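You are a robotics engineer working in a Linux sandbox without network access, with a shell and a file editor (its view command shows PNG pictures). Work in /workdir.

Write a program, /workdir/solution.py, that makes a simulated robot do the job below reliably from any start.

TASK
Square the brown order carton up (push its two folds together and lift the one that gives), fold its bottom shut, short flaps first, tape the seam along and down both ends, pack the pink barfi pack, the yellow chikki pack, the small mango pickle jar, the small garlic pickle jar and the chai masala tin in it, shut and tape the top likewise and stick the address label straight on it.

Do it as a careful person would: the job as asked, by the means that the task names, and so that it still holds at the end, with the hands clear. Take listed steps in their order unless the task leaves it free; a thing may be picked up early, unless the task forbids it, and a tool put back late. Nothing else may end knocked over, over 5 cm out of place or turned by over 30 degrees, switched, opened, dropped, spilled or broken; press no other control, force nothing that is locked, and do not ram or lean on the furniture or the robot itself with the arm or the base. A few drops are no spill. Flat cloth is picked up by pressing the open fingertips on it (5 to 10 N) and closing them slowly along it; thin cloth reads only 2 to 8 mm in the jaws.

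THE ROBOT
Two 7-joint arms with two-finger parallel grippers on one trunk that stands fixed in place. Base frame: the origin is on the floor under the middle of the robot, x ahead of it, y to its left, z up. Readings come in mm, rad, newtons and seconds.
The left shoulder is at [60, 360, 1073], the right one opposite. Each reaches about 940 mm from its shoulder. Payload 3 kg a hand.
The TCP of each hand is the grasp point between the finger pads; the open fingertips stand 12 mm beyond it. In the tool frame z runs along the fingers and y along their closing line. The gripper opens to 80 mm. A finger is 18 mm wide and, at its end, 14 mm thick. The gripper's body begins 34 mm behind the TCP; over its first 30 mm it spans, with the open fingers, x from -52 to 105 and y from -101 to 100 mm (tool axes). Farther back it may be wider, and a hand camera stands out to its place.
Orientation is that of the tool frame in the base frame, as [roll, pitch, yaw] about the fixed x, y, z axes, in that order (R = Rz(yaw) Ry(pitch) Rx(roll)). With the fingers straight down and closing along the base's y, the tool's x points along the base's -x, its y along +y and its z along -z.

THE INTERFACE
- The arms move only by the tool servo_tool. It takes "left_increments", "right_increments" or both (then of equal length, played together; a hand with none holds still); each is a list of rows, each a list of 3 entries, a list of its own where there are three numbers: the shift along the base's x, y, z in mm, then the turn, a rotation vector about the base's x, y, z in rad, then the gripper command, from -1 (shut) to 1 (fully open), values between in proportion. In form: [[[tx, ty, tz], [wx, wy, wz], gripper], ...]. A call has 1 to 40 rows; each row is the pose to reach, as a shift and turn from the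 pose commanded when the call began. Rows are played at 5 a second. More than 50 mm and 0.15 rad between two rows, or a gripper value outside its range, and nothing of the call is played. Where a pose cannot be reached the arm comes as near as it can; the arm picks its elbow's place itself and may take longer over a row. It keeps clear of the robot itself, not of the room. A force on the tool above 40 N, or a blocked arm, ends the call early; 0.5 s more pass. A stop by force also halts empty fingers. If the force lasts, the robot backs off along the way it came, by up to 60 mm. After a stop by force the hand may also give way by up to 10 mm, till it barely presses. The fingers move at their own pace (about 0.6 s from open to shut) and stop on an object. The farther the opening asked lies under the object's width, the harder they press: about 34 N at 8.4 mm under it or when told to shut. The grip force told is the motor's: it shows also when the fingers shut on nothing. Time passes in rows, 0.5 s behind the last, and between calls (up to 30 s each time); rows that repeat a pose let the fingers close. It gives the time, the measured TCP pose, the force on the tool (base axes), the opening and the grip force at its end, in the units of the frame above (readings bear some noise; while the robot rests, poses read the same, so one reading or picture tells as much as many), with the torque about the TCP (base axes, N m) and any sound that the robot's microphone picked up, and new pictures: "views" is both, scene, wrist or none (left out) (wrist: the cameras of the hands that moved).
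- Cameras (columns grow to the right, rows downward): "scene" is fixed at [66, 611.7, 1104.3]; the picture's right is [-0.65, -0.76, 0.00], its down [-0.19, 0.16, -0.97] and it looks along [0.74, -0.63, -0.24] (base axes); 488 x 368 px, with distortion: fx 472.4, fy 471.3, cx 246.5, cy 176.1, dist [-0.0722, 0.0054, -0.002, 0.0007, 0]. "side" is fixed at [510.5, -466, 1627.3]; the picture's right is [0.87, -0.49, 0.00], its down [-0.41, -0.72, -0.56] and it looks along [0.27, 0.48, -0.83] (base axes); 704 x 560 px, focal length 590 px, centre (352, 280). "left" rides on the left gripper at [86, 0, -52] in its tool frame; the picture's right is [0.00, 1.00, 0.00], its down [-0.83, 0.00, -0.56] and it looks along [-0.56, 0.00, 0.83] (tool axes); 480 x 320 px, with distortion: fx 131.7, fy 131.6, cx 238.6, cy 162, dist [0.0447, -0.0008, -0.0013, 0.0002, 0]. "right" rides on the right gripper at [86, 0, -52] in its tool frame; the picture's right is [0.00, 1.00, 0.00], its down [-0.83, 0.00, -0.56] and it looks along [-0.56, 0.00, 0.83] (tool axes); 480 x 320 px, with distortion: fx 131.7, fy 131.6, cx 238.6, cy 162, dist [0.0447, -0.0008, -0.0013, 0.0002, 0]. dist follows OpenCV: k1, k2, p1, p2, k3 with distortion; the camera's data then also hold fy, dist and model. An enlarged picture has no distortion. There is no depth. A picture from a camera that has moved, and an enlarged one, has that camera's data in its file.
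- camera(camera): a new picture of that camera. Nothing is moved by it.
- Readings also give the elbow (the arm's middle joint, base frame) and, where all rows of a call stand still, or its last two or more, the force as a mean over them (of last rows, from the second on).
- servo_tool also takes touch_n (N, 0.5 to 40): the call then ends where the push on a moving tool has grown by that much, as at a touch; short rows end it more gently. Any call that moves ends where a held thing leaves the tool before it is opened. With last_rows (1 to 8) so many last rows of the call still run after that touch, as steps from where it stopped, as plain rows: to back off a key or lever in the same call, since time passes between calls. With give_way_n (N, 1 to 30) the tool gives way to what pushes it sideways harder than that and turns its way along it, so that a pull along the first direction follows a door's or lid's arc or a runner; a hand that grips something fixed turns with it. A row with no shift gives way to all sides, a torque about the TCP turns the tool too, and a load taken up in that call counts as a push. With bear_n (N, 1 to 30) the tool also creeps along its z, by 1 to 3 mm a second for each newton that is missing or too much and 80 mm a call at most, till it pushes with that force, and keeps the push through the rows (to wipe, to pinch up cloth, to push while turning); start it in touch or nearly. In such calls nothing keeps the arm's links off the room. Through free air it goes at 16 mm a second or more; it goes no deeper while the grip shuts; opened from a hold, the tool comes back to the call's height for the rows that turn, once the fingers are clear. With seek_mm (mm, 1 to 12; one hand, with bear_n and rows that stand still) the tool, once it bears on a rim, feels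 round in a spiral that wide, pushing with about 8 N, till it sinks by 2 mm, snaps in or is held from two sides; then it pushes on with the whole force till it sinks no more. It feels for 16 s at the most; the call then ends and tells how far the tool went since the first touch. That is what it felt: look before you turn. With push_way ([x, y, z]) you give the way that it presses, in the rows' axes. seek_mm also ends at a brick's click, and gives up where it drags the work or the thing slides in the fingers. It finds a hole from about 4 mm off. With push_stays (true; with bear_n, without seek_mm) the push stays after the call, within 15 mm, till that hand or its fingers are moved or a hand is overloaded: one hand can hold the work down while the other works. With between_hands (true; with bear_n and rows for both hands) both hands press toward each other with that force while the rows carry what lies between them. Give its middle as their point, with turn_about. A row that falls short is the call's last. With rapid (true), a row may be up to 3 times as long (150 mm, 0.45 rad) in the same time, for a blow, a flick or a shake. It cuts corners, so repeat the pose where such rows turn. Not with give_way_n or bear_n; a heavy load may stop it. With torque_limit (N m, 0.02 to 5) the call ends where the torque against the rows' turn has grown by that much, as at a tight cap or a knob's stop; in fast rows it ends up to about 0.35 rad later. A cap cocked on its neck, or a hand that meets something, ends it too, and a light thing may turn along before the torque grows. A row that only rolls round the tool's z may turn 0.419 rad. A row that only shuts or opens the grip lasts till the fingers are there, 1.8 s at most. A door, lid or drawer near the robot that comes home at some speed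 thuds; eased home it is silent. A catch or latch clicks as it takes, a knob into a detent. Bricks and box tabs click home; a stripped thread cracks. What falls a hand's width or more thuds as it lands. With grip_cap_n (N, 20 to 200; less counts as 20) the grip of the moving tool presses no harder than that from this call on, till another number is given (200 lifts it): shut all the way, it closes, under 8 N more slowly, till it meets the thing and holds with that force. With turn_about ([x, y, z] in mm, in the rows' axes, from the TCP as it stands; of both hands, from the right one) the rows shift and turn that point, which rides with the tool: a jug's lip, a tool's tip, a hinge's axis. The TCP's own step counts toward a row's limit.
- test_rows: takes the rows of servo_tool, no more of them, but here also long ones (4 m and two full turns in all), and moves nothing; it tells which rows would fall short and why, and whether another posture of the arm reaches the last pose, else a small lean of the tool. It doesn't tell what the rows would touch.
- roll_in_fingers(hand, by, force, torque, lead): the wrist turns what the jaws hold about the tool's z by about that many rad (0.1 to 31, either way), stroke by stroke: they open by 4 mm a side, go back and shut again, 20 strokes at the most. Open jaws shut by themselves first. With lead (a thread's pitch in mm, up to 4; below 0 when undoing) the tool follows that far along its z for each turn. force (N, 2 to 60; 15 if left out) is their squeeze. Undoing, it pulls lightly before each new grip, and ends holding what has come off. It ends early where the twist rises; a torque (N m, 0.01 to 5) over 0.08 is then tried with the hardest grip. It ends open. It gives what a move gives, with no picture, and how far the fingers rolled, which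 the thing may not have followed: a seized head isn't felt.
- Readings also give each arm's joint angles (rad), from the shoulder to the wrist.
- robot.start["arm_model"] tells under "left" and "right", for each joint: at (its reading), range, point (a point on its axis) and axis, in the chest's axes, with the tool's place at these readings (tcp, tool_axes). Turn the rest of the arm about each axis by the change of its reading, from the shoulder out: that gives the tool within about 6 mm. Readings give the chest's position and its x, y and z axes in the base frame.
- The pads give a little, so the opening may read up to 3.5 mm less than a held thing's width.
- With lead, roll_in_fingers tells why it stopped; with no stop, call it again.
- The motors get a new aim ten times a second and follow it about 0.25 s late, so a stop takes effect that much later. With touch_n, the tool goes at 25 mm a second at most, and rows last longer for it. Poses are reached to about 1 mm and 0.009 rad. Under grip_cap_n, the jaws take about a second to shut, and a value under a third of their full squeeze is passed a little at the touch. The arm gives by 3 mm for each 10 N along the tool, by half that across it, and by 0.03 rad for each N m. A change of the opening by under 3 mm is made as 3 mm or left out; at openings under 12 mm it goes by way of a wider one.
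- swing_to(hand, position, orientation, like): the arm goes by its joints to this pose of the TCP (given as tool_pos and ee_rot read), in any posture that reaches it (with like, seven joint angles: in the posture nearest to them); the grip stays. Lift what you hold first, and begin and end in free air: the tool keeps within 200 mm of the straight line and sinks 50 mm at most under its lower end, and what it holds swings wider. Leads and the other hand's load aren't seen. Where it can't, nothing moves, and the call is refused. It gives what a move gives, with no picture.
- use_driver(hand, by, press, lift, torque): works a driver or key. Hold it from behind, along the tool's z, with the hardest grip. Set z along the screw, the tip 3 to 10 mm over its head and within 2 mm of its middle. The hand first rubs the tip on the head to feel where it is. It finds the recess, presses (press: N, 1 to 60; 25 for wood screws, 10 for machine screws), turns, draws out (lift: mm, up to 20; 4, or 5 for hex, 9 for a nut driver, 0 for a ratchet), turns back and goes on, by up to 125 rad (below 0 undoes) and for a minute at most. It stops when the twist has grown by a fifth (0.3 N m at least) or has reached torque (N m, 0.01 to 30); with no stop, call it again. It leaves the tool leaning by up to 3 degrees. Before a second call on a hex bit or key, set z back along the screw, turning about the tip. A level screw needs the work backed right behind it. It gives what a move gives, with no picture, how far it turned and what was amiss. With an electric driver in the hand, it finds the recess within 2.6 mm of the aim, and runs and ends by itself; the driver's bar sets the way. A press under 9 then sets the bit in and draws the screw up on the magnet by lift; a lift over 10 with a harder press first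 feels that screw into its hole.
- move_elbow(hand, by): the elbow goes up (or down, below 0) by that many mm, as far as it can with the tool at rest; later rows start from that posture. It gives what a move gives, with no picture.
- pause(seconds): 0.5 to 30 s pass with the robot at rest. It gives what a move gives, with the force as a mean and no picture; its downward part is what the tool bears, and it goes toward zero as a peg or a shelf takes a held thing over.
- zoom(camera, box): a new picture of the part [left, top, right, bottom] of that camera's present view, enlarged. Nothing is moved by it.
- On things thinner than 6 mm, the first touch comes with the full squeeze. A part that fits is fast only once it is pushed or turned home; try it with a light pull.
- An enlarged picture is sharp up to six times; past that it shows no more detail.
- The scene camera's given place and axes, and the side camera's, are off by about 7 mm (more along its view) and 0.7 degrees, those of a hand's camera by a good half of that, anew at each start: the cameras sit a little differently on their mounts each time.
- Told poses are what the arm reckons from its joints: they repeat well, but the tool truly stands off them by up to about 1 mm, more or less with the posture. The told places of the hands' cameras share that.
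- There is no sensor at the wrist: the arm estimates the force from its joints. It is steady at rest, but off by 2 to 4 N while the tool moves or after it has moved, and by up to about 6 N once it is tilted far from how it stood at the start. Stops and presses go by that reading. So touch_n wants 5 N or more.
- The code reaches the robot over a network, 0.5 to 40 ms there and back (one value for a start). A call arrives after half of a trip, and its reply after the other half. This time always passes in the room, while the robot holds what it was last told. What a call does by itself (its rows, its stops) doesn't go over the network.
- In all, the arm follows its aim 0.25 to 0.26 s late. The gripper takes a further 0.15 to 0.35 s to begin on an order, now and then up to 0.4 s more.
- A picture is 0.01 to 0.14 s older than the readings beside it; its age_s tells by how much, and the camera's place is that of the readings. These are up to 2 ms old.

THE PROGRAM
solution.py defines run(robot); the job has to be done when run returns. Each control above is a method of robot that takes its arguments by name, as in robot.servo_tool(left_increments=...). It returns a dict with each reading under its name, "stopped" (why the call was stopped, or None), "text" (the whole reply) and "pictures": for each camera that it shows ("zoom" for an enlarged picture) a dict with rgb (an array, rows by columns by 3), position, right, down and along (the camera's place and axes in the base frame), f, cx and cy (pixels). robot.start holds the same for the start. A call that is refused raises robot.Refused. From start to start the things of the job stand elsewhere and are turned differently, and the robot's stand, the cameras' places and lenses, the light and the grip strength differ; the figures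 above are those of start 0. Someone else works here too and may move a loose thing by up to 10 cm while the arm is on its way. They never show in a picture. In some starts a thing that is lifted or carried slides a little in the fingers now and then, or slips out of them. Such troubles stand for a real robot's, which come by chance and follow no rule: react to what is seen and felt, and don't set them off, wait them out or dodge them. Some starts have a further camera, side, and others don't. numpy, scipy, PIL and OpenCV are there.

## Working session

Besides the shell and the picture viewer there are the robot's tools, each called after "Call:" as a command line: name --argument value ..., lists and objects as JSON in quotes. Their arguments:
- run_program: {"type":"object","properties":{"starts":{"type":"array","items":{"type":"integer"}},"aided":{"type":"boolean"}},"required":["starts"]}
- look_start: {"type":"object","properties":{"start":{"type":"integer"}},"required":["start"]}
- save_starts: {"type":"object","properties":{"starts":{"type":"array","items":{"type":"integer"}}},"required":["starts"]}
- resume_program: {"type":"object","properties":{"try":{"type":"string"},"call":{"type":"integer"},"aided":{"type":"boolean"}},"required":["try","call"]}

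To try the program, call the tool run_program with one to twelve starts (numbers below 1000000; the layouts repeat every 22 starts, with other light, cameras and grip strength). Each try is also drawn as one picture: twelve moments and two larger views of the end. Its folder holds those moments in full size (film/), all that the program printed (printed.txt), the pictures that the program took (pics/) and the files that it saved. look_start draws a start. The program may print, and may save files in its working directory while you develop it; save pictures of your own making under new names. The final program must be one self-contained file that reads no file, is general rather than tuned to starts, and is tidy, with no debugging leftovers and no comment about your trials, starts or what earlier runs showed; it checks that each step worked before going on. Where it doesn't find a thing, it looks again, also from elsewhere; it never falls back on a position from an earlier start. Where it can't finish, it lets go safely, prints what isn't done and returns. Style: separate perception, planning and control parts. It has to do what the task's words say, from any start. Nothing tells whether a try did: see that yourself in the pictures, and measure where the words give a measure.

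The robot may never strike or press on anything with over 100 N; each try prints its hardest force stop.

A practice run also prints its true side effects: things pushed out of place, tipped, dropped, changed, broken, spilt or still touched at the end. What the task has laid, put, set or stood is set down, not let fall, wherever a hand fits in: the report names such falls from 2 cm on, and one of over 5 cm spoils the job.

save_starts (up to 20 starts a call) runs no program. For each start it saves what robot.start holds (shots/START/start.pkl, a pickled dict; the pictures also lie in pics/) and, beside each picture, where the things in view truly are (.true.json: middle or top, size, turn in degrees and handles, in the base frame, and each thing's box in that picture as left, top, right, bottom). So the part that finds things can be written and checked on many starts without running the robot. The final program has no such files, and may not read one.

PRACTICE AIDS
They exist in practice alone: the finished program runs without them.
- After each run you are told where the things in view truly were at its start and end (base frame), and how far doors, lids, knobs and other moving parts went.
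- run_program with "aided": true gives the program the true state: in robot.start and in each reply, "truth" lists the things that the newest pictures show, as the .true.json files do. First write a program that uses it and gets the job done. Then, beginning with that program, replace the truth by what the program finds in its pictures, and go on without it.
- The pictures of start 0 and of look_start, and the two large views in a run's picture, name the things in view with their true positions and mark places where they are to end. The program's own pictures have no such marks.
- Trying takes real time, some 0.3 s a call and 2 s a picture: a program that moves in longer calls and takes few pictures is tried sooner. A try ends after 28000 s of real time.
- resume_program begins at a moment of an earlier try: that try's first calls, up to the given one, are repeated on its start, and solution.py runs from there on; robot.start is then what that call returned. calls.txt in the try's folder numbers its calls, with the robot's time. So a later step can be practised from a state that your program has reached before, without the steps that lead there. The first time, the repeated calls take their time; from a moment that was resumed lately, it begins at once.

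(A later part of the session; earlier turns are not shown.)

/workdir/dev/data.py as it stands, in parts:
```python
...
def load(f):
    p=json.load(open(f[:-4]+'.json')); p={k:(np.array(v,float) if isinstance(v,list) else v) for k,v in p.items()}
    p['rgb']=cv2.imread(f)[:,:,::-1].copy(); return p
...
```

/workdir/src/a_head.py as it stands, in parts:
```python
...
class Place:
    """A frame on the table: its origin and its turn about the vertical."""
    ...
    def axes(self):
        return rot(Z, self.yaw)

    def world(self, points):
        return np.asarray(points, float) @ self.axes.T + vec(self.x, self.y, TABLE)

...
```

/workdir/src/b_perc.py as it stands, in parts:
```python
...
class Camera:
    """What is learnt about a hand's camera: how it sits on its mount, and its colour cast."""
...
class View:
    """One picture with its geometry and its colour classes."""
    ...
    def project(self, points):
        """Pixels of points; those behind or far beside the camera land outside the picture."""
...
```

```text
truly, parts that move: brown order carton back bottom flap turns from 90 (shut) to 0 (open) degrees: 0 at the start, -0.1 to 90.3 on the way, 90 at the end; brown order carton right bottom flap turns from 90 (shut) to 0 (open) degrees: -0 at the start, -0 to 115.8 on the way, 89.7 at the end; brown order carton back wall turns from 90 (shut) to 0 (open) degrees: 178 at the start, 47.6 to 178 on the way, 90.2 at the end; brown order carton right wall turns from 90 (shut) to 0 (open) degrees: 2 at the start, 2 to 132.4 on the way, 89.8 at the end; brown order carton back top flap turns from 90 (shut) to 0 (open) degrees: 0 at the start, 0 to 90.3 on the way, 90.1 at the end; brown order carton right top flap turns from 90 (shut) to 0 (open) degrees: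 -0 at the start, -1.5 to 115.1 on the way, 89.9 at the end; brown order carton front bottom flap turns from 90 (shut) to 0 (open) degrees: 0 at the start, -0.1 to 90.3 on the way, 90 at the end; brown order carton left bottom flap turns from 90 (shut) to 0 (open) degrees: 0 at the start, 0 to 116.2 on the way, 89.7 at the end
Trouble in trying to pack the goods: the barfi pack has been moved

start 43: the program ran to its end; ended at 1311 s after 589 calls; force stops 0; side effects: none; picture: runs/124_start43/film.png
truly, at the start (base frame, mm): brown order carton middle [725.0, 55.0, 742.0], turned -90.0 degrees; pink barfi pack middle [790.0, 340.0, 758.0], turned 0.0 degrees; brown order carton inside top [680.0, 55.0, 828.0], turned -90.0 degrees; yellow chikki pack middle [855.0, 240.0, 755.0], turned 0.0 degrees; small mango pickle jar middle [640.0, 240.0, 761.0], turned -90.0 degrees; small garlic pickle jar middle [660.0, 335.0, 761.0], turned -90.0 degrees; chai masala tin middle [740.0, 240.0, 761.0], turned -90.0 degrees; address label middle [835.0, -325.0, 815.0], turned -90.0 degrees; brown order carton right bottom flap middle [635.0, -150.0, 745.0], turned to -0.0 degrees (shut 90.0, open 0.0); brown order carton back bottom flap middle [631.0, -115.0, 752.0], turned to 0.0 degrees (shut 90.0, open 0.0); brown order carton right wall middle [725.0, -150.0, 745.0], turned to 2.0 degrees (shut 90.0, open 0.0); brown order carton back wall middle [725.0, -115.0, 752.0], turned to 178.0 degrees (shut 90.0, open 0.0); brown order carton right top flap middle [815.0, -150.0, 745.0], turned to -0.0 degrees (shut 90.0, open 0.0); brown order carton back top flap middle [819.0, -115.0, 752.0], turned to 0.0 degrees (shut 90.0, open 0.0); brown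 order carton front bottom flap middle [631.0, 55.0, 742.0], turned to 0.0 degrees (shut 90.0, open 0.0); label feeder middle [861.0, -325.0, 777.0], turned -90.0 degrees
truly, at the end (base frame, mm): brown order carton middle [627.0, -134.0, 792.0], turned 155.0 degrees; pink barfi pack middle [759.0, -68.0, 765.0], turned -115.0 degrees; brown order carton inside top [664.0, -55.0, 748.0], turned 155.0 degrees; yellow chikki pack middle [677.0, -30.0, 758.0], turned -115.0 degrees; small mango pickle jar middle [643.0, -99.0, 765.0], turned 155.0 degrees; small garlic pickle jar middle [592.0, 9.0, 769.0], turned 164.0 degrees; chai masala tin middle [569.0, -43.0, 768.0], turned -23.0 degrees; address label middle [641.0, -92.0, 845.0], turned -115.0 degrees; brown order carton front top flap middle [646.0, -95.0, 843.0], turned to 90.2 degrees (shut 90.0, open 0.0); red tape gun middle [746.0, -464.0, 769.0], turned 10.0 degrees; brown order carton right top flap middle [593.0, -22.0, 839.0], turned to 89.9 degrees (shut 90.0, open 0.0); brown order carton right wall middle [554.0, -3.0, 792.0], turned to 89.8 degrees (shut 90.0, open 0.0); brown order carton back top flap middle [682.0, -15.0, 843.0], turned to 90.1 degrees (shut 90.0, open 0.0); brown order carton left top flap middle [735.0, -89.0, 839.0], turned to 89.9 degrees (shut 90.0, open 0.0); brown order carton back wall middle [701.0, 24.0, 792.0], turned to 90.2 degrees (shut 90.0, open 0.0)
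truly, parts that move: brown order carton right bottom flap turns from 90 (shut) to 0 (open) degrees: -0 at the start, -0 to 115.3 on the way, 89.7 at the end; brown order carton back bottom flap turns from 90 (shut) to 0 (open) degrees: 0 at the start, -0.2 to 90.3 on the way, 90 at the end; brown order carton right wall turns from 90 (shut) to 0 (open) degrees: 2 at the start, 2 to 132.6 on the way, 89.8 at the end; brown order carton back wall turns from 90 (shut) to 0 (open) degrees: 178 at the start, 47.4 to 178 on the way, 90.2 at the end; brown order carton right top flap turns from 90 (shut) to 0 (open) degrees: -0 at the start, -0.6 to 114.8 on the way, 89.9 at the end; brown order carton back top flap turns from 90 (shut) to 0 (open) degrees: 0 at the start, -0.4 to 90.3 on the way, 90.1 at the end; brown order carton front bottom flap turns from 90 (shut) to 0 (open) degrees: 0 at the start, -0.6 to 90.3 on the way, 90 at the end; brown order carton left bottom flap turns from 90 (shut) to 0 (open) degrees: 0 at the start, 0 to 115.3 on the way, 89.7 at the end

start 81: the program ran to its end; ended at 1396 s after 638 calls; force stops 0; side effects: none; picture: runs/124_start81/film.png
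truly, at the start (base frame, mm): brown order carton middle [676.0, 76.0, 742.0], turned -83.0 degrees; pink barfi pack middle [895.0, 333.0, 758.0], turned 31.0 degrees; brown order carton inside top [632.0, 70.0, 828.0], turned -83.0 degrees; yellow chikki pack middle [888.0, 210.0, 755.0], turned -22.0 degrees; small mango pickle jar middle [697.0, 245.0, 761.0], turned -86.0 degrees; small garlic pickle jar middle [769.0, 398.0, 761.0], turned -120.0 degrees; chai masala tin middle [787.0, 261.0, 761.0], turned -90.0 degrees; address label middle [958.0, -291.0, 815.0], turned -88.0 degrees; brown order carton back bottom flap middle [605.0, -105.0, 752.0], turned to 0.0 degrees (shut 90.0, open 0.0); brown order carton right bottom flap middle [613.0, -139.0, 745.0], turned to -0.0 degrees (shut 90.0, open 0.0); brown order carton front bottom flap middle [583.0, 64.0, 742.0], turned to 0.0 degrees (shut 90.0, open 0.0); brown order carton left bottom flap middle [582.0, 99.0, 749.0], turned to 0.0 degrees (shut 90.0, open 0.0); brown order carton back wall middle [698.0, -93.0, 752.0], turned to 178.0 degrees (shut 90.0, open 0.0); brown order carton right wall middle [702.0, -128.0, 745.0], turned to 2.0 degrees (shut 90.0, open 0.0); brown order carton left wall middle [672.0, 111.0, 749.0], turned to 2.0 degrees (shut 90.0, open 0.0); brown order carton back top flap middle [791.0, -81.0, 752.0], turned to 0.0 degrees (shut 90.0, open 0.0)
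truly, at the end (base frame, mm): brown order carton middle [627.0, -136.0, 792.0], turned 156.0 degrees; pink barfi pack middle [756.0, -68.0, 765.0], turned -115.0 degrees; brown order carton inside top [662.0, -57.0, 748.0], turned 156.0 degrees; yellow chikki pack middle [673.0, -30.0, 758.0], turned -114.0 degrees; small mango pickle jar middle [641.0, -101.0, 765.0], turned 165.0 degrees; small garlic pickle jar middle [590.0, 7.0, 769.0], turned 129.0 degrees; chai masala tin middle [567.0, -46.0, 768.0], turned -24.0 degrees; address label middle [649.0, -97.0, 845.0], turned -114.0 degrees; brown order carton front top flap middle [644.0, -96.0, 843.0], turned to 90.1 degrees (shut 90.0, open 0.0); brown order carton right top flap middle [590.0, -24.0, 839.0], turned to 89.9 degrees (shut 90.0, open 0.0); brown order carton right wall middle [551.0, -6.0, 792.0], turned to 89.7 degrees (shut 90.0, open 0.0); brown order carton back top flap middle [680.0, -17.0, 843.0], turned to 90.1 degrees (shut 90.0, open 0.0); brown order carton left top flap middle [734.0, -89.0, 839.0], turned to 89.9 degrees (shut 90.0, open 0.0); brown order carton back wall middle [698.0, 23.0, 792.0], turned to 90.3 degrees (shut 90.0, open 0.0)
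truly, parts that move: brown order carton back bottom flap turns from 90 (shut) to 0 (open) degrees: 0 at the start, -0.1 to 90.3 on the way, 90 at the end; brown order carton right bottom flap turns from 90 (shut) to 0 (open) degrees: -0 at the start, -0 to 115.2 on the way, 89.7 at the end; brown order carton front bottom flap turns from 90 (shut) to 0 (open) degrees: 0 at the start, -0.2 to 90.3 on the way, 90 at the end; brown order carton left bottom flap turns from 90 (shut) to 0 (open) degrees: 0 at the start, 0 to 116 on the way, 89.7 at the end; brown order carton back wall turns from 90 (shut) to 0 (open) degrees: 178 at the start, 47.8 to 178 on the way, 90.3 at the end; brown order carton right wall turns from 90 (shut) to 0 (open) degrees: 2 at the start, 2 to 132.2 on the way, 89.7 at the end; brown order carton left wall turns from 90 (shut) to 0 (open) degrees: 2 at the start, 2 to 132.2 on the way, 89.7 at the end; brown order carton back top flap turns from 90 (shut) to 0 (open) degrees: 0 at the start, -0.3 to 90.3 on the way, 90.1 at the end
Trouble in trying to pack the goods: stopped in row 3 (left hand): the held thing left the tool; the commanded pose is now the measured one

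start 82: the program ran to its end; ended at 1373 s after 617 calls; force stops 0; side effects: none; picture: runs/124_start82/film.png
truly, at the start (base frame, mm): brown order carton middle [673.0, 57.0, 742.0], turned -73.0 degrees; pink barfi pack middle [772.0, 389.0, 758.0], turned 25.0 degrees; brown order carton inside top [630.0, 44.0, 828.0], turned -73.0 degrees; yellow chikki pack middle [855.0, 193.0, 755.0], turned -18.0 degrees; small mango pickle jar middle [607.0, 256.0, 761.0], turned -101.0 degrees; small garlic pickle jar middle [658.0, 376.0, 761.0], turned -59.0 degrees; chai masala tin middle [702.0, 258.0, 761.0], turned -53.0 degrees; address label middle [763.0, -310.0, 815.0], turned -87.0 degrees; brown order carton back bottom flap middle [633.0, -133.0, 752.0], turned to 0.0 degrees (shut 90.0, open 0.0); brown order carton right bottom flap middle [647.0, -166.0, 745.0], turned to -0.0 degrees (shut 90.0, open 0.0); brown order carton back wall middle [723.0, -106.0, 752.0], turned to 178.0 degrees (shut 90.0, open 0.0); brown order carton right wall middle [733.0, -140.0, 745.0], turned to 2.0 degrees (shut 90.0, open 0.0); label feeder middle [789.0, -309.0, 777.0], turned -87.0 degrees; brown order carton back top flap middle [812.0, -78.0, 752.0], turned to 0.0 degrees (shut 90.0, open 0.0); brown order carton front bottom flap middle [583.0, 29.0, 742.0], turned to 0.0 degrees (shut 90.0, open 0.0); brown order carton left bottom flap middle [576.0, 64.0, 749.0], turned to 0.0 degrees (shut 90.0, open 0.0)
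truly, at the end (base frame, mm): brown order carton middle [632.0, -128.0, 792.0], turned 159.0 degrees; pink barfi pack middle [756.0, -55.0, 765.0], turned -113.0 degrees; brown order carton inside top [663.0, -47.0, 748.0], turned 159.0 degrees; yellow chikki pack middle [672.0, -21.0, 758.0], turned -111.0 degrees; small mango pickle jar middle [643.0, -93.0, 765.0], turned 150.0 degrees; small garlic pickle jar middle [587.0, 14.0, 769.0], turned -174.0 degrees; chai masala tin middle [567.0, -41.0, 768.0], turned 17.0 degrees; address label middle [647.0, -86.0, 845.0], turned -111.0 degrees; brown order carton front top flap middle [647.0, -88.0, 843.0], turned to 90.1 degrees (shut 90.0, open 0.0); brown order carton right top flap middle [589.0, -19.0, 839.0], turned to 89.9 degrees (shut 90.0, open 0.0); label feeder middle [788.0, -309.0, 777.0], turned -87.0 degrees; brown order carton back top flap middle [678.0, -6.0, 843.0], turned to 90.1 degrees (shut 90.0, open 0.0); brown order carton right wall middle [549.0, -4.0, 792.0], turned to 89.8 degrees (shut 90.0, open 0.0); brown order carton back wall middle [693.0, 34.0, 792.0], turned to 90.2 degrees (shut 90.0, open 0.0); brown order carton left top flap middle [736.0, -75.0, 839.0], turned to 89.9 degrees (shut 90.0, open 0.0)
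truly, parts that move: brown order carton back bottom flap turns from 90 (shut) to 0 (open) degrees: 0 at the start, -0.1 to 90.3 on the way, 90 at the end; brown order carton right bottom flap turns from 90 (shut) to 0 (open) degrees: -0 at the start, -0 to 115.9 on the way, 89.7 at the end; brown order carton back wall turns from 90 (shut) to 0 (open) degrees: 178 at the start, 47.3 to 178 on the way, 90.2 at the end; brown order carton right wall turns from 90 (shut) to 0 (open) degrees: 2 at the start, 2 to 132.7 on the way, 89.8 at the end; brown order carton back top flap turns from 90 (shut) to 0 (open) degrees: 0 at the start, -1 to 90.3 on the way, 90.1 at the end; brown order carton front bottom flap turns from 90 (shut) to 0 (open) degrees: 0 at the start, -0.3 to 90.3 on the way, 90 at the end; brown order carton left bottom flap turns from 90 (shut) to 0 (open) degrees: 0 at the start, -0.2 to 115.8 on the way, 89.7 at the end; brown order carton left wall turns from 90 (shut) to 0 (open) degrees: 2 at the start, 2 to 132.7 on the way, 89.8 at the end
Trouble in trying to pack the goods: stopped in row 3 (left hand): the held thing left the tool; the commanded pose is now the measured one

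start 83: the program ran to its end; ended at 1291 s after 570 calls; force stops 0; side effects: none; picture: runs/124_start83/film.png
truly, at the start (base frame, mm): brown order carton middle [668.0, 33.0, 742.0], turned -89.0 degrees; pink barfi pack middle [786.0, 374.0, 758.0], turned 15.0 degrees; brown order carton inside top [623.0, 33.0, 828.0], turned -89.0 degrees; yellow chikki pack middle [866.0, 164.0, 755.0], turned 2.0 degrees; small mango pickle jar middle [664.0, 232.0, 761.0], turned -110.0 degrees; small garlic pickle jar middle [678.0, 326.0, 761.0], turned -112.0 degrees; chai masala tin middle [766.0, 249.0, 761.0], turned -77.0 degrees; address label middle [881.0, -273.0, 815.0], turned -108.0 degrees; brown order carton back wall middle [671.0, -136.0, 752.0], turned to 178.0 degrees (shut 90.0, open 0.0); brown order carton back bottom flap middle [577.0, -138.0, 752.0], turned to 0.0 degrees (shut 90.0, open 0.0); brown order carton right wall middle [671.0, -172.0, 745.0], turned to 2.0 degrees (shut 90.0, open 0.0); brown order carton back top flap middle [765.0, -135.0, 752.0], turned to 0.0 degrees (shut 90.0, open 0.0); brown order carton right bottom flap middle [582.0, -173.0, 745.0], turned to -0.0 degrees (shut 90.0, open 0.0); brown order carton right top flap middle [761.0, -170.0, 745.0], turned to -0.0 degrees (shut 90.0, open 0.0); brown order carton front bottom flap middle [574.0, 32.0, 742.0], turned to 0.0 degrees (shut 90.0, open 0.0); brown order carton left wall middle [667.0, 69.0, 749.0], turned to 2.0 degrees (shut 90.0, open 0.0)
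truly, at the end (base frame, mm): brown order carton middle [613.0, -142.0, 792.0], turned 156.0 degrees; pink barfi pack middle [742.0, -73.0, 765.0], turned -114.0 degrees; brown order carton inside top [648.0, -62.0, 748.0], turned 156.0 degrees; yellow chikki pack middle [659.0, -36.0, 758.0], turned -114.0 degrees; small mango pickle jar middle [627.0, -107.0, 765.0], turned 137.0 degrees; small garlic pickle jar middle [575.0, 3.0, 769.0], turned 128.0 degrees; chai masala tin middle [552.0, -51.0, 768.0], turned -10.0 degrees; address label middle [632.0, -102.0, 845.0], turned -114.0 degrees; brown order carton front top flap middle [630.0, -102.0, 843.0], turned to 90.2 degrees (shut 90.0, open 0.0); brown order carton right top flap middle [575.0, -30.0, 839.0], turned to 89.9 degrees (shut 90.0, open 0.0); brown order carton left top flap middle [719.0, -93.0, 839.0], turned to 89.9 degrees (shut 90.0, open 0.0); red tape gun middle [757.0, -513.0, 769.0], turned 9.0 degrees; brown order carton back top flap middle [664.0, -22.0, 843.0], turned to 90.1 degrees (shut 90.0, open 0.0); brown order carton right wall middle [536.0, -13.0, 792.0], turned to 89.7 degrees (shut 90.0, open 0.0); brown order carton back wall middle [682.0, 18.0, 792.0], turned to 90.3 degrees (shut 90.0, open 0.0)
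truly, parts that move: brown order carton back wall turns from 90 (shut) to 0 (open) degrees: 178 at the start, 47.6 to 178 on the way, 90.3 at the end; brown order carton back bottom flap turns from 90 (shut) to 0 (open) degrees: 0 at the start, -0.1 to 90.3 on the way, 90 at the end; brown order carton right wall turns from 90 (shut) to 0 (open) degrees: 2 at the start, 2 to 132.4 on the way, 89.7 at the end; brown order carton back top flap turns from 90 (shut) to 0 (open) degrees: 0 at the start, -0.4 to 90.3 on the way, 90.1 at the end; brown order carton right bottom flap turns from 90 (shut) to 0 (open) degrees: -0 at the start, -0 to 115.4 on the way, 89.7 at the end; brown order carton right top flap turns from 90 (shut) to 0 (open) degrees: -0 at the start, -1 to 114.3 on the way, 89.9 at the end; brown order carton front bottom flap turns from 90 (shut) to 0 (open) degrees: 0 at the start, -0.1 to 90.3 on the way, 90 at the end; brown order carton left wall turns from 90 (shut) to 0 (open) degrees: 2 at the start, 2 to 132.4 on the way, 89.7 at the end

start 84: the program ran to its end; ended at 1305 s after 592 calls; force stops 0; side effects: none; picture: runs/124_start84/film.png
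truly, at the start (base frame, mm): brown order carton middle [721.0, 49.0, 742.0], turned -96.0 degrees; pink barfi pack middle [762.0, 328.0, 758.0], turned -18.0 degrees; brown order carton inside top [676.0, 54.0, 828.0], turned -96.0 degrees; yellow chikki pack middle [885.0, 264.0, 755.0], turned 29.0 degrees; small mango pickle jar middle [636.0, 245.0, 761.0], turned -109.0 degrees; small garlic pickle jar middle [616.0, 360.0, 761.0], turned -112.0 degrees; chai masala tin middle [735.0, 230.0, 761.0], turned -99.0 degrees; address label middle [895.0, -228.0, 815.0], turned -109.0 degrees; brown order carton right bottom flap middle [611.0, -146.0, 745.0], turned to -0.0 degrees (shut 90.0, open 0.0); brown order carton back bottom flap middle [611.0, -110.0, 752.0], turned to 0.0 degrees (shut 90.0, open 0.0); brown order carton right wall middle [701.0, -155.0, 745.0], turned to 2.0 degrees (shut 90.0, open 0.0); brown order carton back wall middle [704.0, -120.0, 752.0], turned to 178.0 degrees (shut 90.0, open 0.0); brown order carton right top flap middle [790.0, -163.0, 745.0], turned to -0.0 degrees (shut 90.0, open 0.0); brown order carton back top flap middle [797.0, -129.0, 752.0], turned to 0.0 degrees (shut 90.0, open 0.0); brown order carton front bottom flap middle [627.0, 59.0, 742.0], turned to 0.0 degrees (shut 90.0, open 0.0); brown order carton left bottom flap middle [635.0, 93.0, 749.0], turned to 0.0 degrees (shut 90.0, open 0.0)
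truly, at the end (base frame, mm): brown order carton middle [648.0, -107.0, 792.0], turned 167.0 degrees; pink barfi pack middle [762.0, -14.0, 765.0], turned -103.0 degrees; brown order carton inside top [667.0, -22.0, 748.0], turned 167.0 degrees; yellow chikki pack middle [674.0, 7.0, 758.0], turned -103.0 degrees; small mango pickle jar middle [583.0, 29.0, 769.0], turned 146.0 degrees; small garlic pickle jar middle [656.0, -68.0, 765.0], turned 145.0 degrees; chai masala tin middle [571.0, -30.0, 768.0], turned -22.0 degrees; address label middle [660.0, -65.0, 845.0], turned -103.0 degrees; brown order carton right top flap middle [590.0, -5.0, 839.0], turned to 89.9 degrees (shut 90.0, open 0.0); brown order carton back top flap middle [676.0, 21.0, 843.0], turned to 90.1 degrees (shut 90.0, open 0.0); brown order carton back wall middle [685.0, 63.0, 792.0], turned to 90.3 degrees (shut 90.0, open 0.0); brown order carton right wall middle [548.0, 5.0, 792.0], turned to 89.7 degrees (shut 90.0, open 0.0); brown order carton front top flap middle [657.0, -65.0, 843.0], turned to 90.2 degrees (shut 90.0, open 0.0)
truly, parts that move: brown order carton right bottom flap turns from 90 (shut) to 0 (open) degrees: -0 at the start, -0 to 116.6 on the way, 89.7 at the end; brown order carton back bottom flap turns from 90 (shut) to 0 (open) degrees: 0 at the start, -0.1 to 90.3 on the way, 90 at the end; brown order carton right wall turns from 90 (shut) to 0 (open) degrees: 2 at the start, 2 to 132.6 on the way, 89.7 at the end; brown order carton back wall turns from 90 (shut) to 0 (open) degrees: 178 at the start, 47.4 to 178 on the way, 90.3 at the end; brown order carton right top flap turns from 90 (shut) to 0 (open) degrees: -0 at the start, -0.9 to 113.9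 on the way, 89.9 at the end; brown order carton back top flap turns from 90 (shut) to 0 (open) degrees: 0 at the start, -0.1 to 90.3 on the way, 90.1 at the end; brown order carton front bottom flap turns from 90 (shut) to 0 (open) degrees: 0 at the start, -0.1 to 90.3 on the way, 90 at the end; brown order carton left bottom flap turns from 90 (shut) to 0 (open) degrees: 0 at the start, 0 to 115.6 on the way, 89.7 at the end
Trouble in trying to tape the bottom: stopped in row 17 (right hand): the held thing left the tool; the commanded pose is now the measured one

start 85: the program ran to its end; ended at 1407 s after 642 calls; force stops 0; side effects: none; picture: runs/124_start85/film.png
truly, at the start (base frame, mm): brown order carton middle [702.0, 31.0, 742.0], turned -82.0 degrees; pink barfi pack middle [843.0, 391.0, 758.0], turned -33.0 degrees; brown order carton inside top [658.0, 25.0, 828.0], turned -82.0 degrees; yellow chikki pack middle [895.0, 162.0, 755.0], turned 12.0 degrees; small mango pickle jar middle [686.0, 226.0, 761.0], turned -101.0 degrees; small garlic pickle jar middle [694.0, 366.0, 761.0], turned -64.0 degrees; chai masala tin middle [782.0, 261.0, 761.0], turned -66.0 degrees; address label middle [831.0, -318.0, 815.0], turned -76.0 degrees; brown order carton back bottom flap middle [634.0, -151.0, 752.0], turned to 0.0 degrees (shut 90.0, open 0.0); brown order carton right bottom flap middle [643.0, -185.0, 745.0], turned to -0.0 degrees (shut 90.0, open 0.0); brown order carton back wall middle [727.0, -137.0, 752.0], turned to 178.0 degrees (shut 90.0, open 0.0); brown order carton right wall middle [732.0, -172.0, 745.0], turned to 2.0 degrees (shut 90.0, open 0.0); brown order carton back top flap middle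 [820.0, -124.0, 752.0], turned to 0.0 degrees (shut 90.0, open 0.0); brown order carton front bottom flap middle [609.0, 17.0, 742.0], turned to 0.0 degrees (shut 90.0, open 0.0); brown order carton left bottom flap middle [608.0, 53.0, 749.0], turned to 0.0 degrees (shut 90.0, open 0.0); label feeder middle [857.0, -311.0, 777.0], turned -76.0 degrees
truly, at the end (base frame, mm): brown order carton middle [630.0, -135.0, 792.0], turned 156.0 degrees; pink barfi pack middle [759.0, -67.0, 765.0], turned -114.0 degrees; brown order carton inside top [665.0, -55.0, 748.0], turned 156.0 degrees; yellow chikki pack middle [676.0, -30.0, 758.0], turned -114.0 degrees; small mango pickle jar middle [643.0, -101.0, 765.0], turned 146.0 degrees; small garlic pickle jar middle [590.0, 6.0, 769.0], turned -177.0 degrees; chai masala tin middle [571.0, -45.0, 768.0], turned 3.0 degrees; address label middle [651.0, -95.0, 845.0], turned -114.0 degrees; brown order carton front top flap middle [647.0, -95.0, 843.0], turned to 90.2 degrees (shut 90.0, open 0.0); brown order carton right top flap middle [592.0, -23.0, 839.0], turned to 89.9 degrees (shut 90.0, open 0.0); brown order carton right wall middle [553.0, -6.0, 792.0], turned to 89.7 degrees (shut 90.0, open 0.0); brown order carton back top flap middle [681.0, -15.0, 843.0], turned to 90.1 degrees (shut 90.0, open 0.0); brown order carton back wall middle [699.0, 24.0, 792.0], turned to 90.3 degrees (shut 90.0, open 0.0); brown order carton left top flap middle [736.0, -87.0, 839.0], turned to 89.9 degrees (shut 90.0, open 0.0)
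truly, parts that move: brown order carton back bottom flap turns from 90 (shut) to 0 (open) degrees: 0 at the start, -1.1 to 90.3 on the way, 90 at the end; brown order carton right bottom flap turns from 90 (shut) to 0 (open) degrees: -0 at the start, -0 to 115.3 on the way, 89.7 at the end; brown order carton back wall turns from 90 (shut) to 0 (open) degrees: 178 at the start, 47.6 to 178 on the way, 90.3 at the end; brown order carton right wall turns from 90 (shut) to 0 (open) degrees: 2 at the start, 2 to 132.4 on the way, 89.7 at the end; brown order carton back top flap turns from 90 (shut) to 0 (open) degrees: 0 at the start, 0 to 90.3 on the way, 90.1 at the end; brown order carton front bottom flap turns from 90 (shut) to 0 (open) degrees: 0 at the start, -0.2 to 90.3 on the way, 90 at the end; brown order carton left bottom flap turns from 90 (shut) to 0 (open) degrees: 0 at the start, 0 to 115.9 on the way, 89.7 at the end; brown order carton left wall turns from 90 (shut) to 0 (open) degrees: 2 at the start, 2 to 132.4 on the way, 89.7 at the end

start 88: the program ran to its end; ended at 1437 s after 664 calls; force stops 0; side effects: none; picture: runs/124_start88/film.png
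truly, at the start (base frame, mm): brown order carton middle [666.0, 41.0, 742.0], turned -91.0 degrees; pink barfi pack middle [820.0, 323.0, 758.0], turned 4.0 degrees; brown order carton inside top [622.0, 42.0, 828.0], turned -91.0 degrees; yellow chikki pack middle [874.0, 240.0, 755.0], turned 12.0 degrees; small mango pickle jar middle [638.0, 236.0, 761.0], turned -77.0 degrees; small garlic pickle jar middle [715.0, 328.0, 761.0], turned -95.0 degrees; chai masala tin middle [759.0, 214.0, 761.0], turned -94.0 degrees; address label middle [885.0, -272.0, 815.0], turned -120.0 degrees; brown order carton back wall middle [663.0, -129.0, 752.0], turned to 178.0 degrees (shut 90.0, open 0.0); brown order carton back bottom flap middle [569.0, -127.0, 752.0], turned to 0.0 degrees (shut 90.0, open 0.0); brown order carton right bottom flap middle [572.0, -162.0, 745.0], turned to -0.0 degrees (shut 90.0, open 0.0); brown order carton back top flap middle [757.0, -131.0, 752.0], turned to 0.0 degrees (shut 90.0, open 0.0); brown order carton front bottom flap middle [573.0, 43.0, 742.0], turned to 0.0 degrees (shut 90.0, open 0.0); brown order carton left wall middle [667.0, 76.0, 749.0], turned to 2.0 degrees (shut 90.0, open 0.0); brown order carton left bottom flap middle [577.0, 78.0, 749.0], turned to 0.0 degrees (shut 90.0, open 0.0); brown order carton front top flap middle [760.0, 39.0, 742.0], turned to 0.0 degrees (shut 90.0, open 0.0)
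truly, at the end (base frame, mm): brown order carton middle [646.0, -108.0, 792.0], turned 166.0 degrees; pink barfi pack middle [762.0, -18.0, 765.0], turned -105.0 degrees; brown order carton inside top [667.0, -24.0, 748.0], turned 166.0 degrees; yellow chikki pack middle [675.0, 4.0, 758.0], turned -105.0 degrees; small mango pickle jar middle [656.0, -70.0, 765.0], turned 179.0 degrees; small garlic pickle jar middle [586.0, 28.0, 769.0], turned 157.0 degrees; chai masala tin middle [572.0, -29.0, 768.0], turned -21.0 degrees; address label middle [658.0, -66.0, 845.0], turned -104.0 degrees; brown order carton right top flap middle [590.0, -4.0, 839.0], turned to 89.9 degrees (shut 90.0, open 0.0); brown order carton back top flap middle [677.0, 19.0, 843.0], turned to 90.1 degrees (shut 90.0, open 0.0); brown order carton back wall middle [688.0, 61.0, 792.0], turned to 90.3 degrees (shut 90.0, open 0.0); brown order carton right wall middle [549.0, 6.0, 792.0], turned to 89.7 degrees (shut 90.0, open 0.0); brown order carton front top flap middle [656.0, -66.0, 843.0], turned to 90.2 degrees (shut 90.0, open 0.0)
truly, parts that move: brown order carton back wall turns from 90 (shut) to 0 (open) degrees: 178 at the start, 47.5 to 178 on the way, 90.3 at the end; brown order carton back bottom flap turns from 90 (shut) to 0 (open) degrees: 0 at the start, 0 to 90.3 on the way, 90 at the end; brown order carton right bottom flap turns from 90 (shut) to 0 (open) degrees: -0 at the start, -0 to 115.8 on the way, 89.7 at the end; brown order carton back top flap turns from 90 (shut) to 0 (open) degrees: 0 at the start, -0.2 to 90.3 on the way, 90.1 at the end; brown order carton front bottom flap turns from 90 (shut) to 0 (open) degrees: 0 at the start, -0.1 to 90.3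 on the way, 90 at the end; brown order carton left wall turns from 90 (shut) to 0 (open) degrees: 2 at the start, 2 to 132.5 on the way, 89.7 at the end; brown order carton left bottom flap turns from 90 (shut) to 0 (open) degrees: 0 at the start, 0 to 116.2 on the way, 89.7 at the end; brown order carton front top flap turns from 90 (shut) to 0 (open) degrees: 0 at the start, 0 to 90.3 on the way, 90.2 at the end
Trouble in trying to pack the goods: the chikki pack has been moved
Trouble in trying to tape the top: stopped in row 5 (right hand): the held thing left the tool; the commanded pose is now the measured one
```

View /workdir/runs/124_start20/film.png

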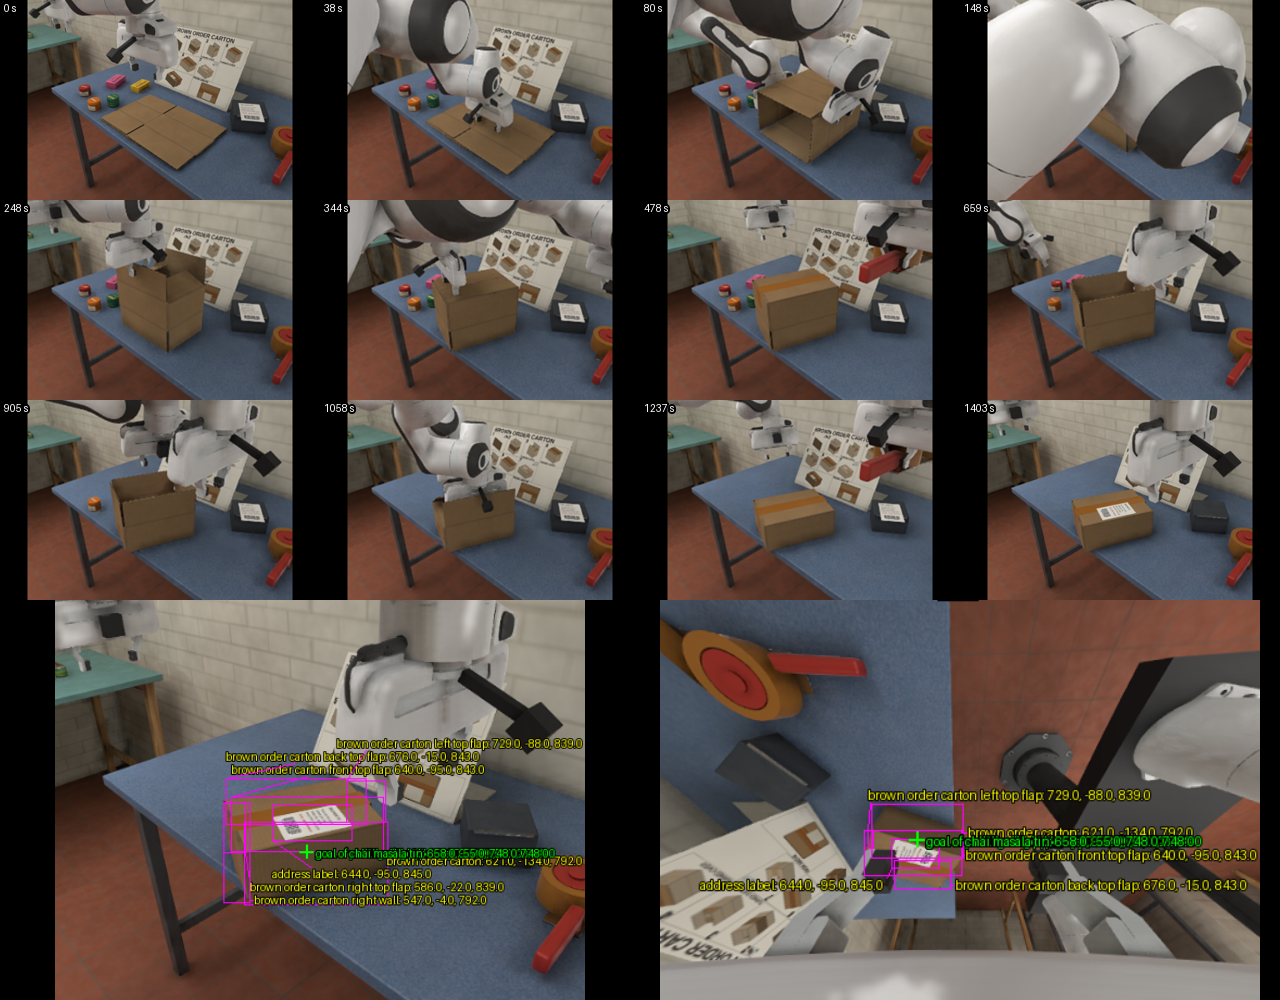

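```bash
cd /workdir; ls runs/124_start20 runs/124_start20/film; ls runs/124_start20/pics | tail -20; head -5 runs/124_start20/calls.txt | cut -c1-300; cat dev/y8.py; cat dev/mont.py
```

```text
runs/124_start20:
calls.txt
film
film.png
pics
printed.txt
solution.py

runs/124_start20/film:
00_0s.png
01_38s.png
02_80s.png
03_148s.png
04_248s.png
05_344s.png
06_478s.png
07_659s.png
08_905s.png
09_1058s.png
10_1237s.png
11_1403s.png
608_right.json
608_right.png
614_right.json
614_right.png
617_right.json
617_right.png
620_right.json
620_right.png
634_left.json
634_left.png
635_right.json
635_right.png
638_left.json
638_left.png
639_right.json
639_right.png
694_left.json
694_left.png
695_right.json
695_right.png
1 1.6 s servo_tool
2 1.6 s camera
3 1.6 s camera
4 6.9 s servo_tool
5 6.9 s camera
import glob,re,sys
for d in sorted(sum((glob.glob(f'/workdir/runs/{p}*') for p in sys.argv[1:]),[])):
    try: L=open(d+'/log.txt').read().split('\n')
    except: continue
    o=''
    for l in L:
        h=l.split('heard: ')[1] if 'heard: ' in l else ''; h=''.join(w[0] for w in re.findall('rip|snap',h))
        w=re.search(r' w([\d.]+)',l)
        if 'seize>grip r' in l: g=re.search(r' g([\d.]+)',l)[1]; w0=float(w[1]); 
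        if 'tape>tape_far_end' in l and not o.endswith(':'): o+=f'\n {d[-11:]} g{g}:'; w0=float(w[1])
        if 'tape_far_end>feel' in l: o+=(f'{int(round((float(w[1])-w0)*10))}'+h+' ') if float(w[1])-w0>.05 or h else '.'
        if 'tape_far_end>roll' in l: o+=f'[{int(round((float(w[1])-w0)*10))}{h}]'
        if 'tape_seam>feel' in l: o+=h or '.'
        if 'tape_seam>roll' in l or 'lay>roll' in l: o+=f'({h})'
        if 'tape_near_end>feel' in l: o+=h or '.'
        if 'tape_near_end>roll' in l: o+=f'<{h}>'
    print(o,end='')
import sys,glob,cv2,numpy as np
# usage: mont.py run cols width pattern/indices
run=sorted(glob.glob('/workdir/runs/*'))[-1] if sys.argv[1]=='-' else glob.glob(f'/workdir/runs/{sys.argv[1]}*')[0]
cols=int(sys.argv[2]); W=int(sys.argv[3])
fs=sorted(f for f in glob.glob(run+'/pics/*.png') if not f.split('/')[-1].startswith('000'))
if len(sys.argv)>4:
    a=sys.argv[4]
    if a.startswith('film'): 
        fs=sorted(glob.glob(run+'/film/*.*g')); 
        if len(sys.argv)>5: fs=[fs[int(i)] for i in sys.argv[5].split(',')]
    elif ':' in a: fs=eval(f'fs[{a}]')
    elif a[0].isalpha(): fs=[f for f in fs if a in f.split('/')[-1]]
    else: fs=[fs[int(i)] for i in a.split(',')]
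ims=[]
for f in fs:
    im=cv2.imread(f); im=cv2.resize(im,(W,int(W*im.shape[0]/im.shape[1])),interpolation=cv2.INTER_AREA if W<im.shape[1] else cv2.INTER_CUBIC)
    cv2.putText(im,f.split('/')[-1][:-4],(3,14),0,.5,(0,255,255),1); ims.append(im)
rows=[]
for i in range(0,len(ims),cols):
    r=ims[i:i+cols]; H=max(x.shape[0] for x in r)
    r=[np.pad(x,((0,H-x.shape[0]),(0,0),(0,0))) for x in r]+[np.zeros((H,W,3),np.uint8)]*(cols-len(r))
    rows.append(np.hstack(r))
cv2.imwrite('/tmp/a.png',np.vstack(rows)); print(run,len(fs))
```

```bash
cd /workdir; cat > dev/fin.py <<'E'
import glob,cv2,numpy as np,sys
rows=[]
for d in sorted(glob.glob(f'/workdir/runs/{sys.argv[1]}_*'),key=lambda d:int(d.split('start')[1])):
    fs=sorted(glob.glob(d+'/film/*.png')); im=cv2.imread(fs[-1]); h,w=im.shape[:2]
    c=im[int(h*.36):int(h*.85),int(w*.25):int(w*.72)]
    c=cv2.resize(c,(400,310),interpolation=cv2.INTER_CUBIC); cv2.putText(c,d.split('_')[1],(3,16),0,.6,(0,255,255),2); rows.append(c)
while len(rows)%4: rows.append(rows[0]*0)
cv2.imwrite('/tmp/a.png',np.vstack([np.hstack(rows[i:i+4]) for i in range(0,len(rows),4)])); print(im.shape)
E
python3 dev/fin.py 124; ls runs/124_start20/pics/*.png | xargs -n1 basename | tr '\n' ' '; cat runs/124_start20/pics/635_right.json
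```

```text
(400, 640, 3)
000_left.png 000_right.png 000_scene.png 000_side.png 002_left.png 003_right.png 006_left.png 007_right.png 009_left.png 010_right.png 013_left.png 014_right.png 017_left.png 018_right.png 032_left.png 033_right.png 036_left.png 037_right.png 041_left.png 042_right.png 070_left.png 071_right.png 083_left.png 084_right.png 095_left.png 096_right.png 108_left.png 109_right.png 121_left.png 122_right.png 137_left.png 138_right.png 150_left.png 151_right.png 157_right.png 160_right.png 163_right.png 175_right.png 178_right.png 181_right.png 237_left.png 238_right.png 240_right.png 243_right.png 255_left.png 256_right.png 266_left.png 267_right.png 271_left.png 273_left.png 294_left.png 295_right.png 298_left.png 303_left.png 305_left.png 308_left.png 311_left.png 321_left.png 322_right.png 326_left.png 328_left.png 349_left.png 350_right.png 353_left.png 358_left.png 360_left.png 382_left.png 383_right.png 386_left.png 391_left.png 393_left.png 403_left.png 405_left.png 418_left.png 419_right.png 422_left.png 424_left.png 426_left.png 428_left.png 431_left.png 435_left.png 438_left.png 440_left.png 454_left.png 455_right.png 459_left.png 463_left.png 465_left.png 479_left.png 480_right.png 484_left.png 495_left.png 496_right.png 506_left.png 507_right.png 521_left.png 522_right.png 532_left.png 533_right.png 540_right.png 542_right.png 545_right.png 548_right.png 602_left.png 603_right.png 605_right.png 608_right.png 614_right.png 617_right.png 620_right.png 634_left.png 635_right.png 638_left.png 639_right.png 694_left.png 695_right.png {"position": [699.3, -284.8, 1069.7], "right": [-0.9876, -0.1566, 0.0043], "down": [-0.0814, 0.5361, 0.8402], "along": [-0.1339, 0.8295, -0.5422], "f": 131.7, "cx": 238.6, "cy": 162.0, "fy": 131.6, "dist": [0.0447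, -0.0008, -0.0013, 0.0002, 0], "model": "radial", "age_s": 0.045}
```

View /tmp/a.png

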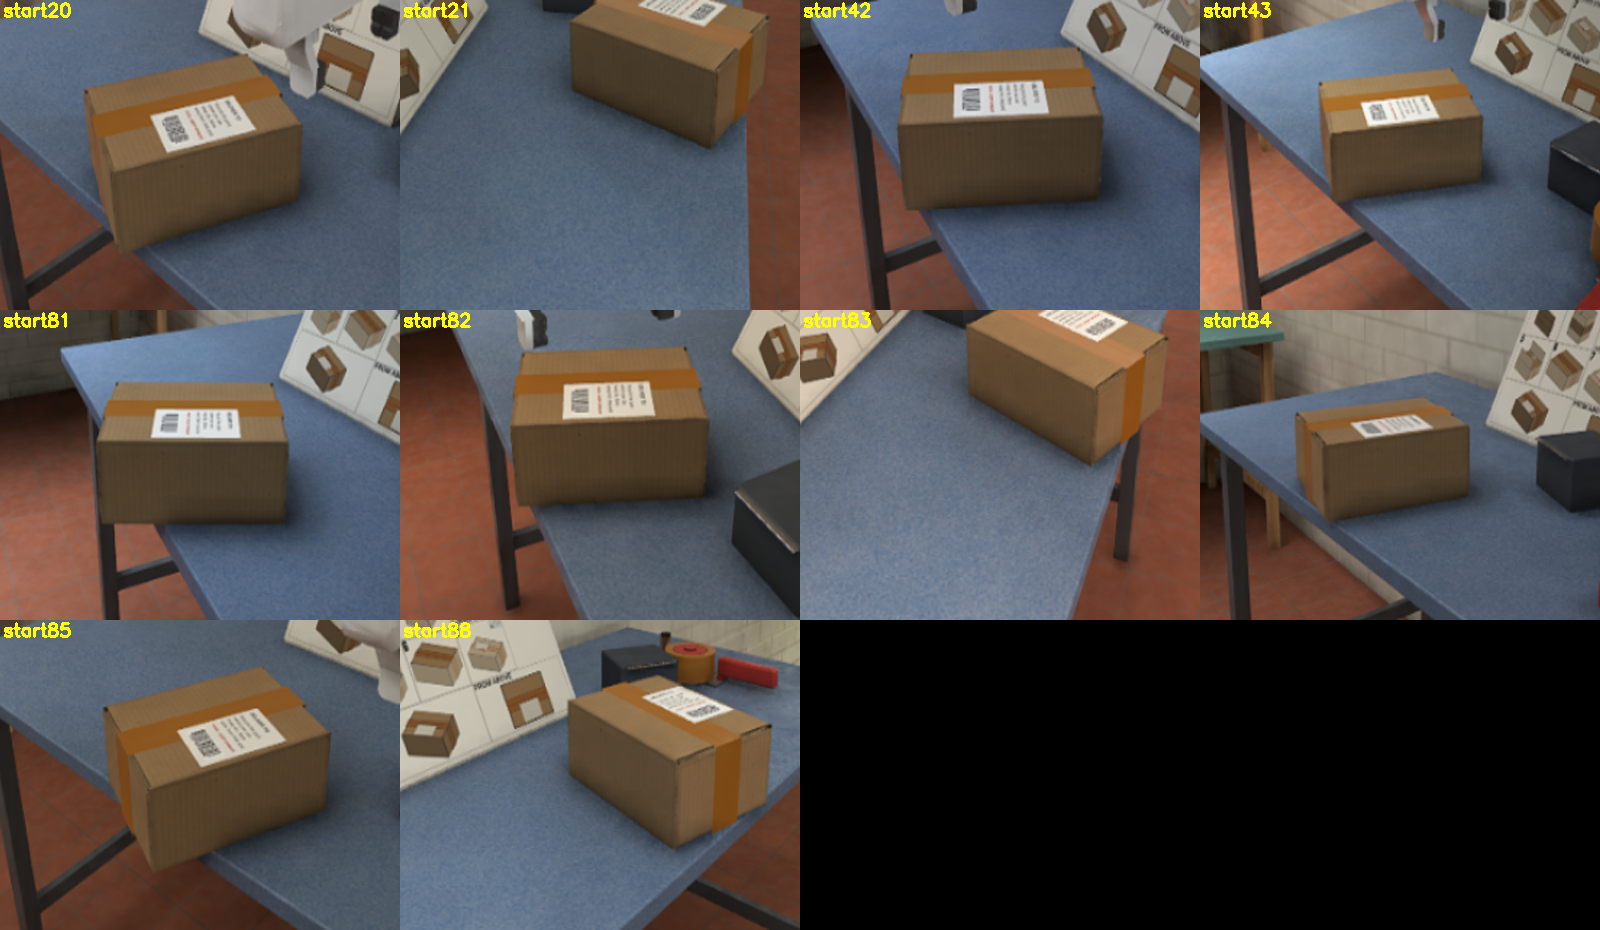

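```bash
cd /workdir; cat > dev/fin2.py <<'E'
import glob,cv2,json,numpy as np,sys
sys.path.insert(0,'/workdir/dev'); import final_124 as S
ends={20:(658,-55,155),21:(660,-54,154),42:(661,-57,155),43:(664,-55,155),81:(662,-57,156),82:(663,-47,159),83:(648,-62,156),84:(667,-22,167),85:(665,-55,156),88:(667,-24,166)}
rows=[]
for s,(x,y,t) in ends.items():
    d=f'/workdir/runs/124_start{s}'; pl=S.Place(x,y,t-180)
    fs=sorted(glob.glob(d+'/pics/*.json'))
    row=[]
    for sign in (1,):
        u,v=np.meshgrid(np.linspace(-110,110,330),np.linspace(125,-10,200))
        P=pl.world(np.stack([np.full_like(u,sign*123.5),sign*u,v],-1)); n=pl.axes[:,0]*sign
        c=[]
        for f in fs[-11:]:
            j=json.load(open(f)); j['rgb']=cv2.imread(f[:-4]+'png'); cam=S.Camera(); cam.cast=np.zeros(2); V=S.View(j,cam)
            px=V.project(P); e=V.position-P[100,165]; r=np.linalg.norm(e)
            inside=np.mean((px>0).all(-1)&(px[...,0]<480)&(px[...,1]<230))
            c.append((inside*(e@n)/r**3,f,V,px))
        sc,f,V,px=max(c,key=lambda c:c[0])
        im=cv2.remap(V.rgb,px.astype(np.float32),None,cv2.INTER_CUBIC); im=np.clip(im*1.5,0,255).astype(np.uint8)
        cv2.putText(im,f'{s} {f.split("/")[-1][:-5]} {sc*1e6:.1f}',(3,14),0,.5,(0,255,255),1); rows.append(im)
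while len(rows)%4: rows.append(rows[0]*0)
cv2.imwrite('/tmp/a.png',np.vstack([np.hstack(rows[i:i+4]) for i in range(0,len(rows),4)]))
E
python3 dev/fin2.py
```

```text
(no output)
```

View /tmp/a.png

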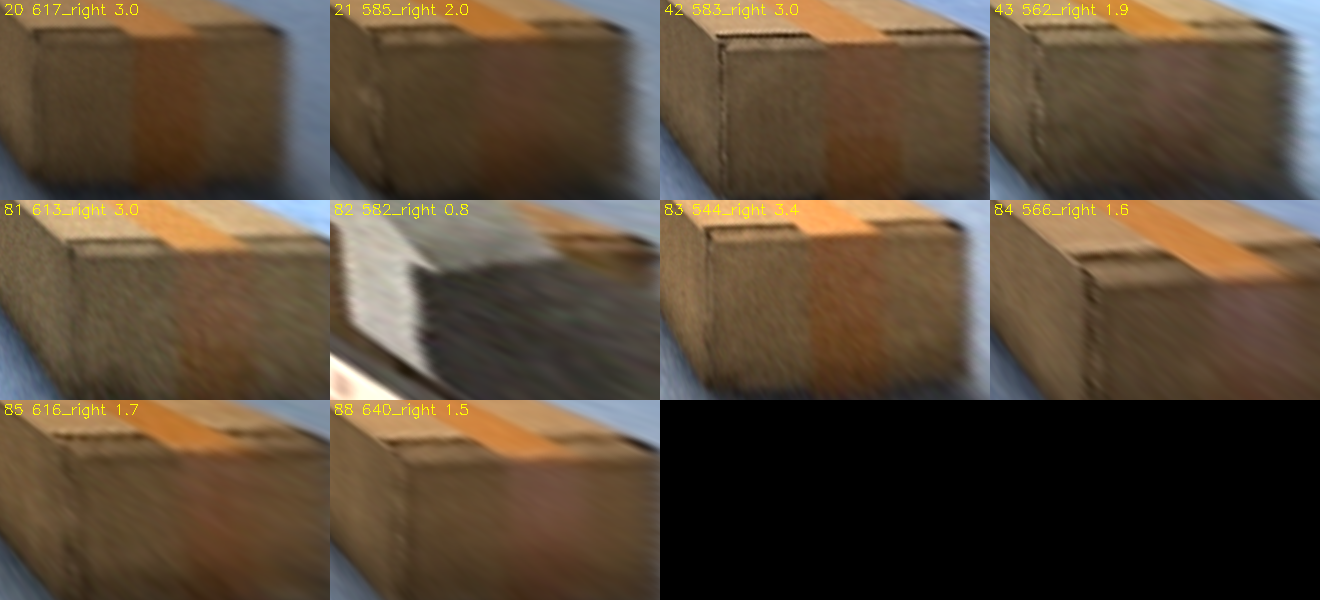

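```bash
cd /workdir; cat > dev/fin3.py <<'E'
import glob,cv2,json,numpy as np,sys
sys.path.insert(0,'/workdir/dev'); import final_124 as S
ends={20:(658,-55,155),21:(660,-54,154),42:(661,-57,155),43:(664,-55,155),81:(662,-57,156),82:(663,-47,159),83:(648,-62,156),84:(667,-22,167),85:(665,-55,156),88:(667,-24,166)}
rows=[]
def cands(s,sign,last):
    x,y,t=ends[s]; d=f'/workdir/runs/124_start{s}'; pl=S.Place(x,y,t-180)
    fs=sorted(glob.glob(d+'/pics/*.json'))
    u,v=np.meshgrid(np.linspace(-110,110,330),np.linspace(125,-10,200))
    P=pl.world(np.stack([np.full_like(u,sign*123.5),sign*u,v],-1)); n=pl.axes[:,0]*sign
    c=[]
    for f in fs[-last:]:
        j=json.load(open(f)); j['rgb']=cv2.imread(f[:-4]+'png'); cam=S.Camera(); cam.cast=np.zeros(2); V=S.View(j,cam)
        px=V.project(P); e=V.position-P[100,165]; r=np.linalg.norm(e)
        inside=np.mean((px>0).all(-1)&(px[...,0]<480)&(px[...,1]<230))
        c.append((inside*(e@n)/r**3,f,V,px))
    return sorted(c,key=lambda c:-c[0])
def add(s,c):
    sc,f,V,px=c
    im=cv2.remap(V.rgb,px.astype(np.float32),None,cv2.INTER_CUBIC); im=np.clip(im*1.5,0,255).astype(np.uint8)
    cv2.putText(im,f'{s} {f.split("/")[-1][:-5]} {sc*1e6:.1f}',(3,14),0,.5,(0,255,255),1); rows.append(im)
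for s in ends: add(s,cands(s,-1,6 if s in (84,88) else 13)[0])
for c in cands(82,1,13)[1:3]: add('82far',c)
while len(rows)%4: rows.append(rows[0]*0)
cv2.imwrite('/tmp/a.png',np.vstack([np.hstack(rows[i:i+4]) for i in range(0,len(rows),4)]))
E
python3 dev/fin3.py
python3 - <<'E'
import glob,cv2,numpy as np
rows=[]
for d in sorted(glob.glob('/workdir/runs/124_*'),key=lambda d:int(d.split('start')[1])):
    fs=sorted(glob.glob(d+'/film/*.png')); f=fs[6]; im=cv2.imread(f)
    c=cv2.resize(im,(400,250),interpolation=cv2.INTER_AREA); cv2.putText(c,d.split('_')[1]+' '+f.split('/')[-1],(3,16),0,.6,(0,255,255),2); rows.append(c)
while len(rows)%4: rows.append(rows[0]*0)
cv2.imwrite('/tmp/b.png',np.vstack([np.hstack(rows[i:i+4]) for i in range(0,len(rows),4)]))
E
```

```text
(no output)
```

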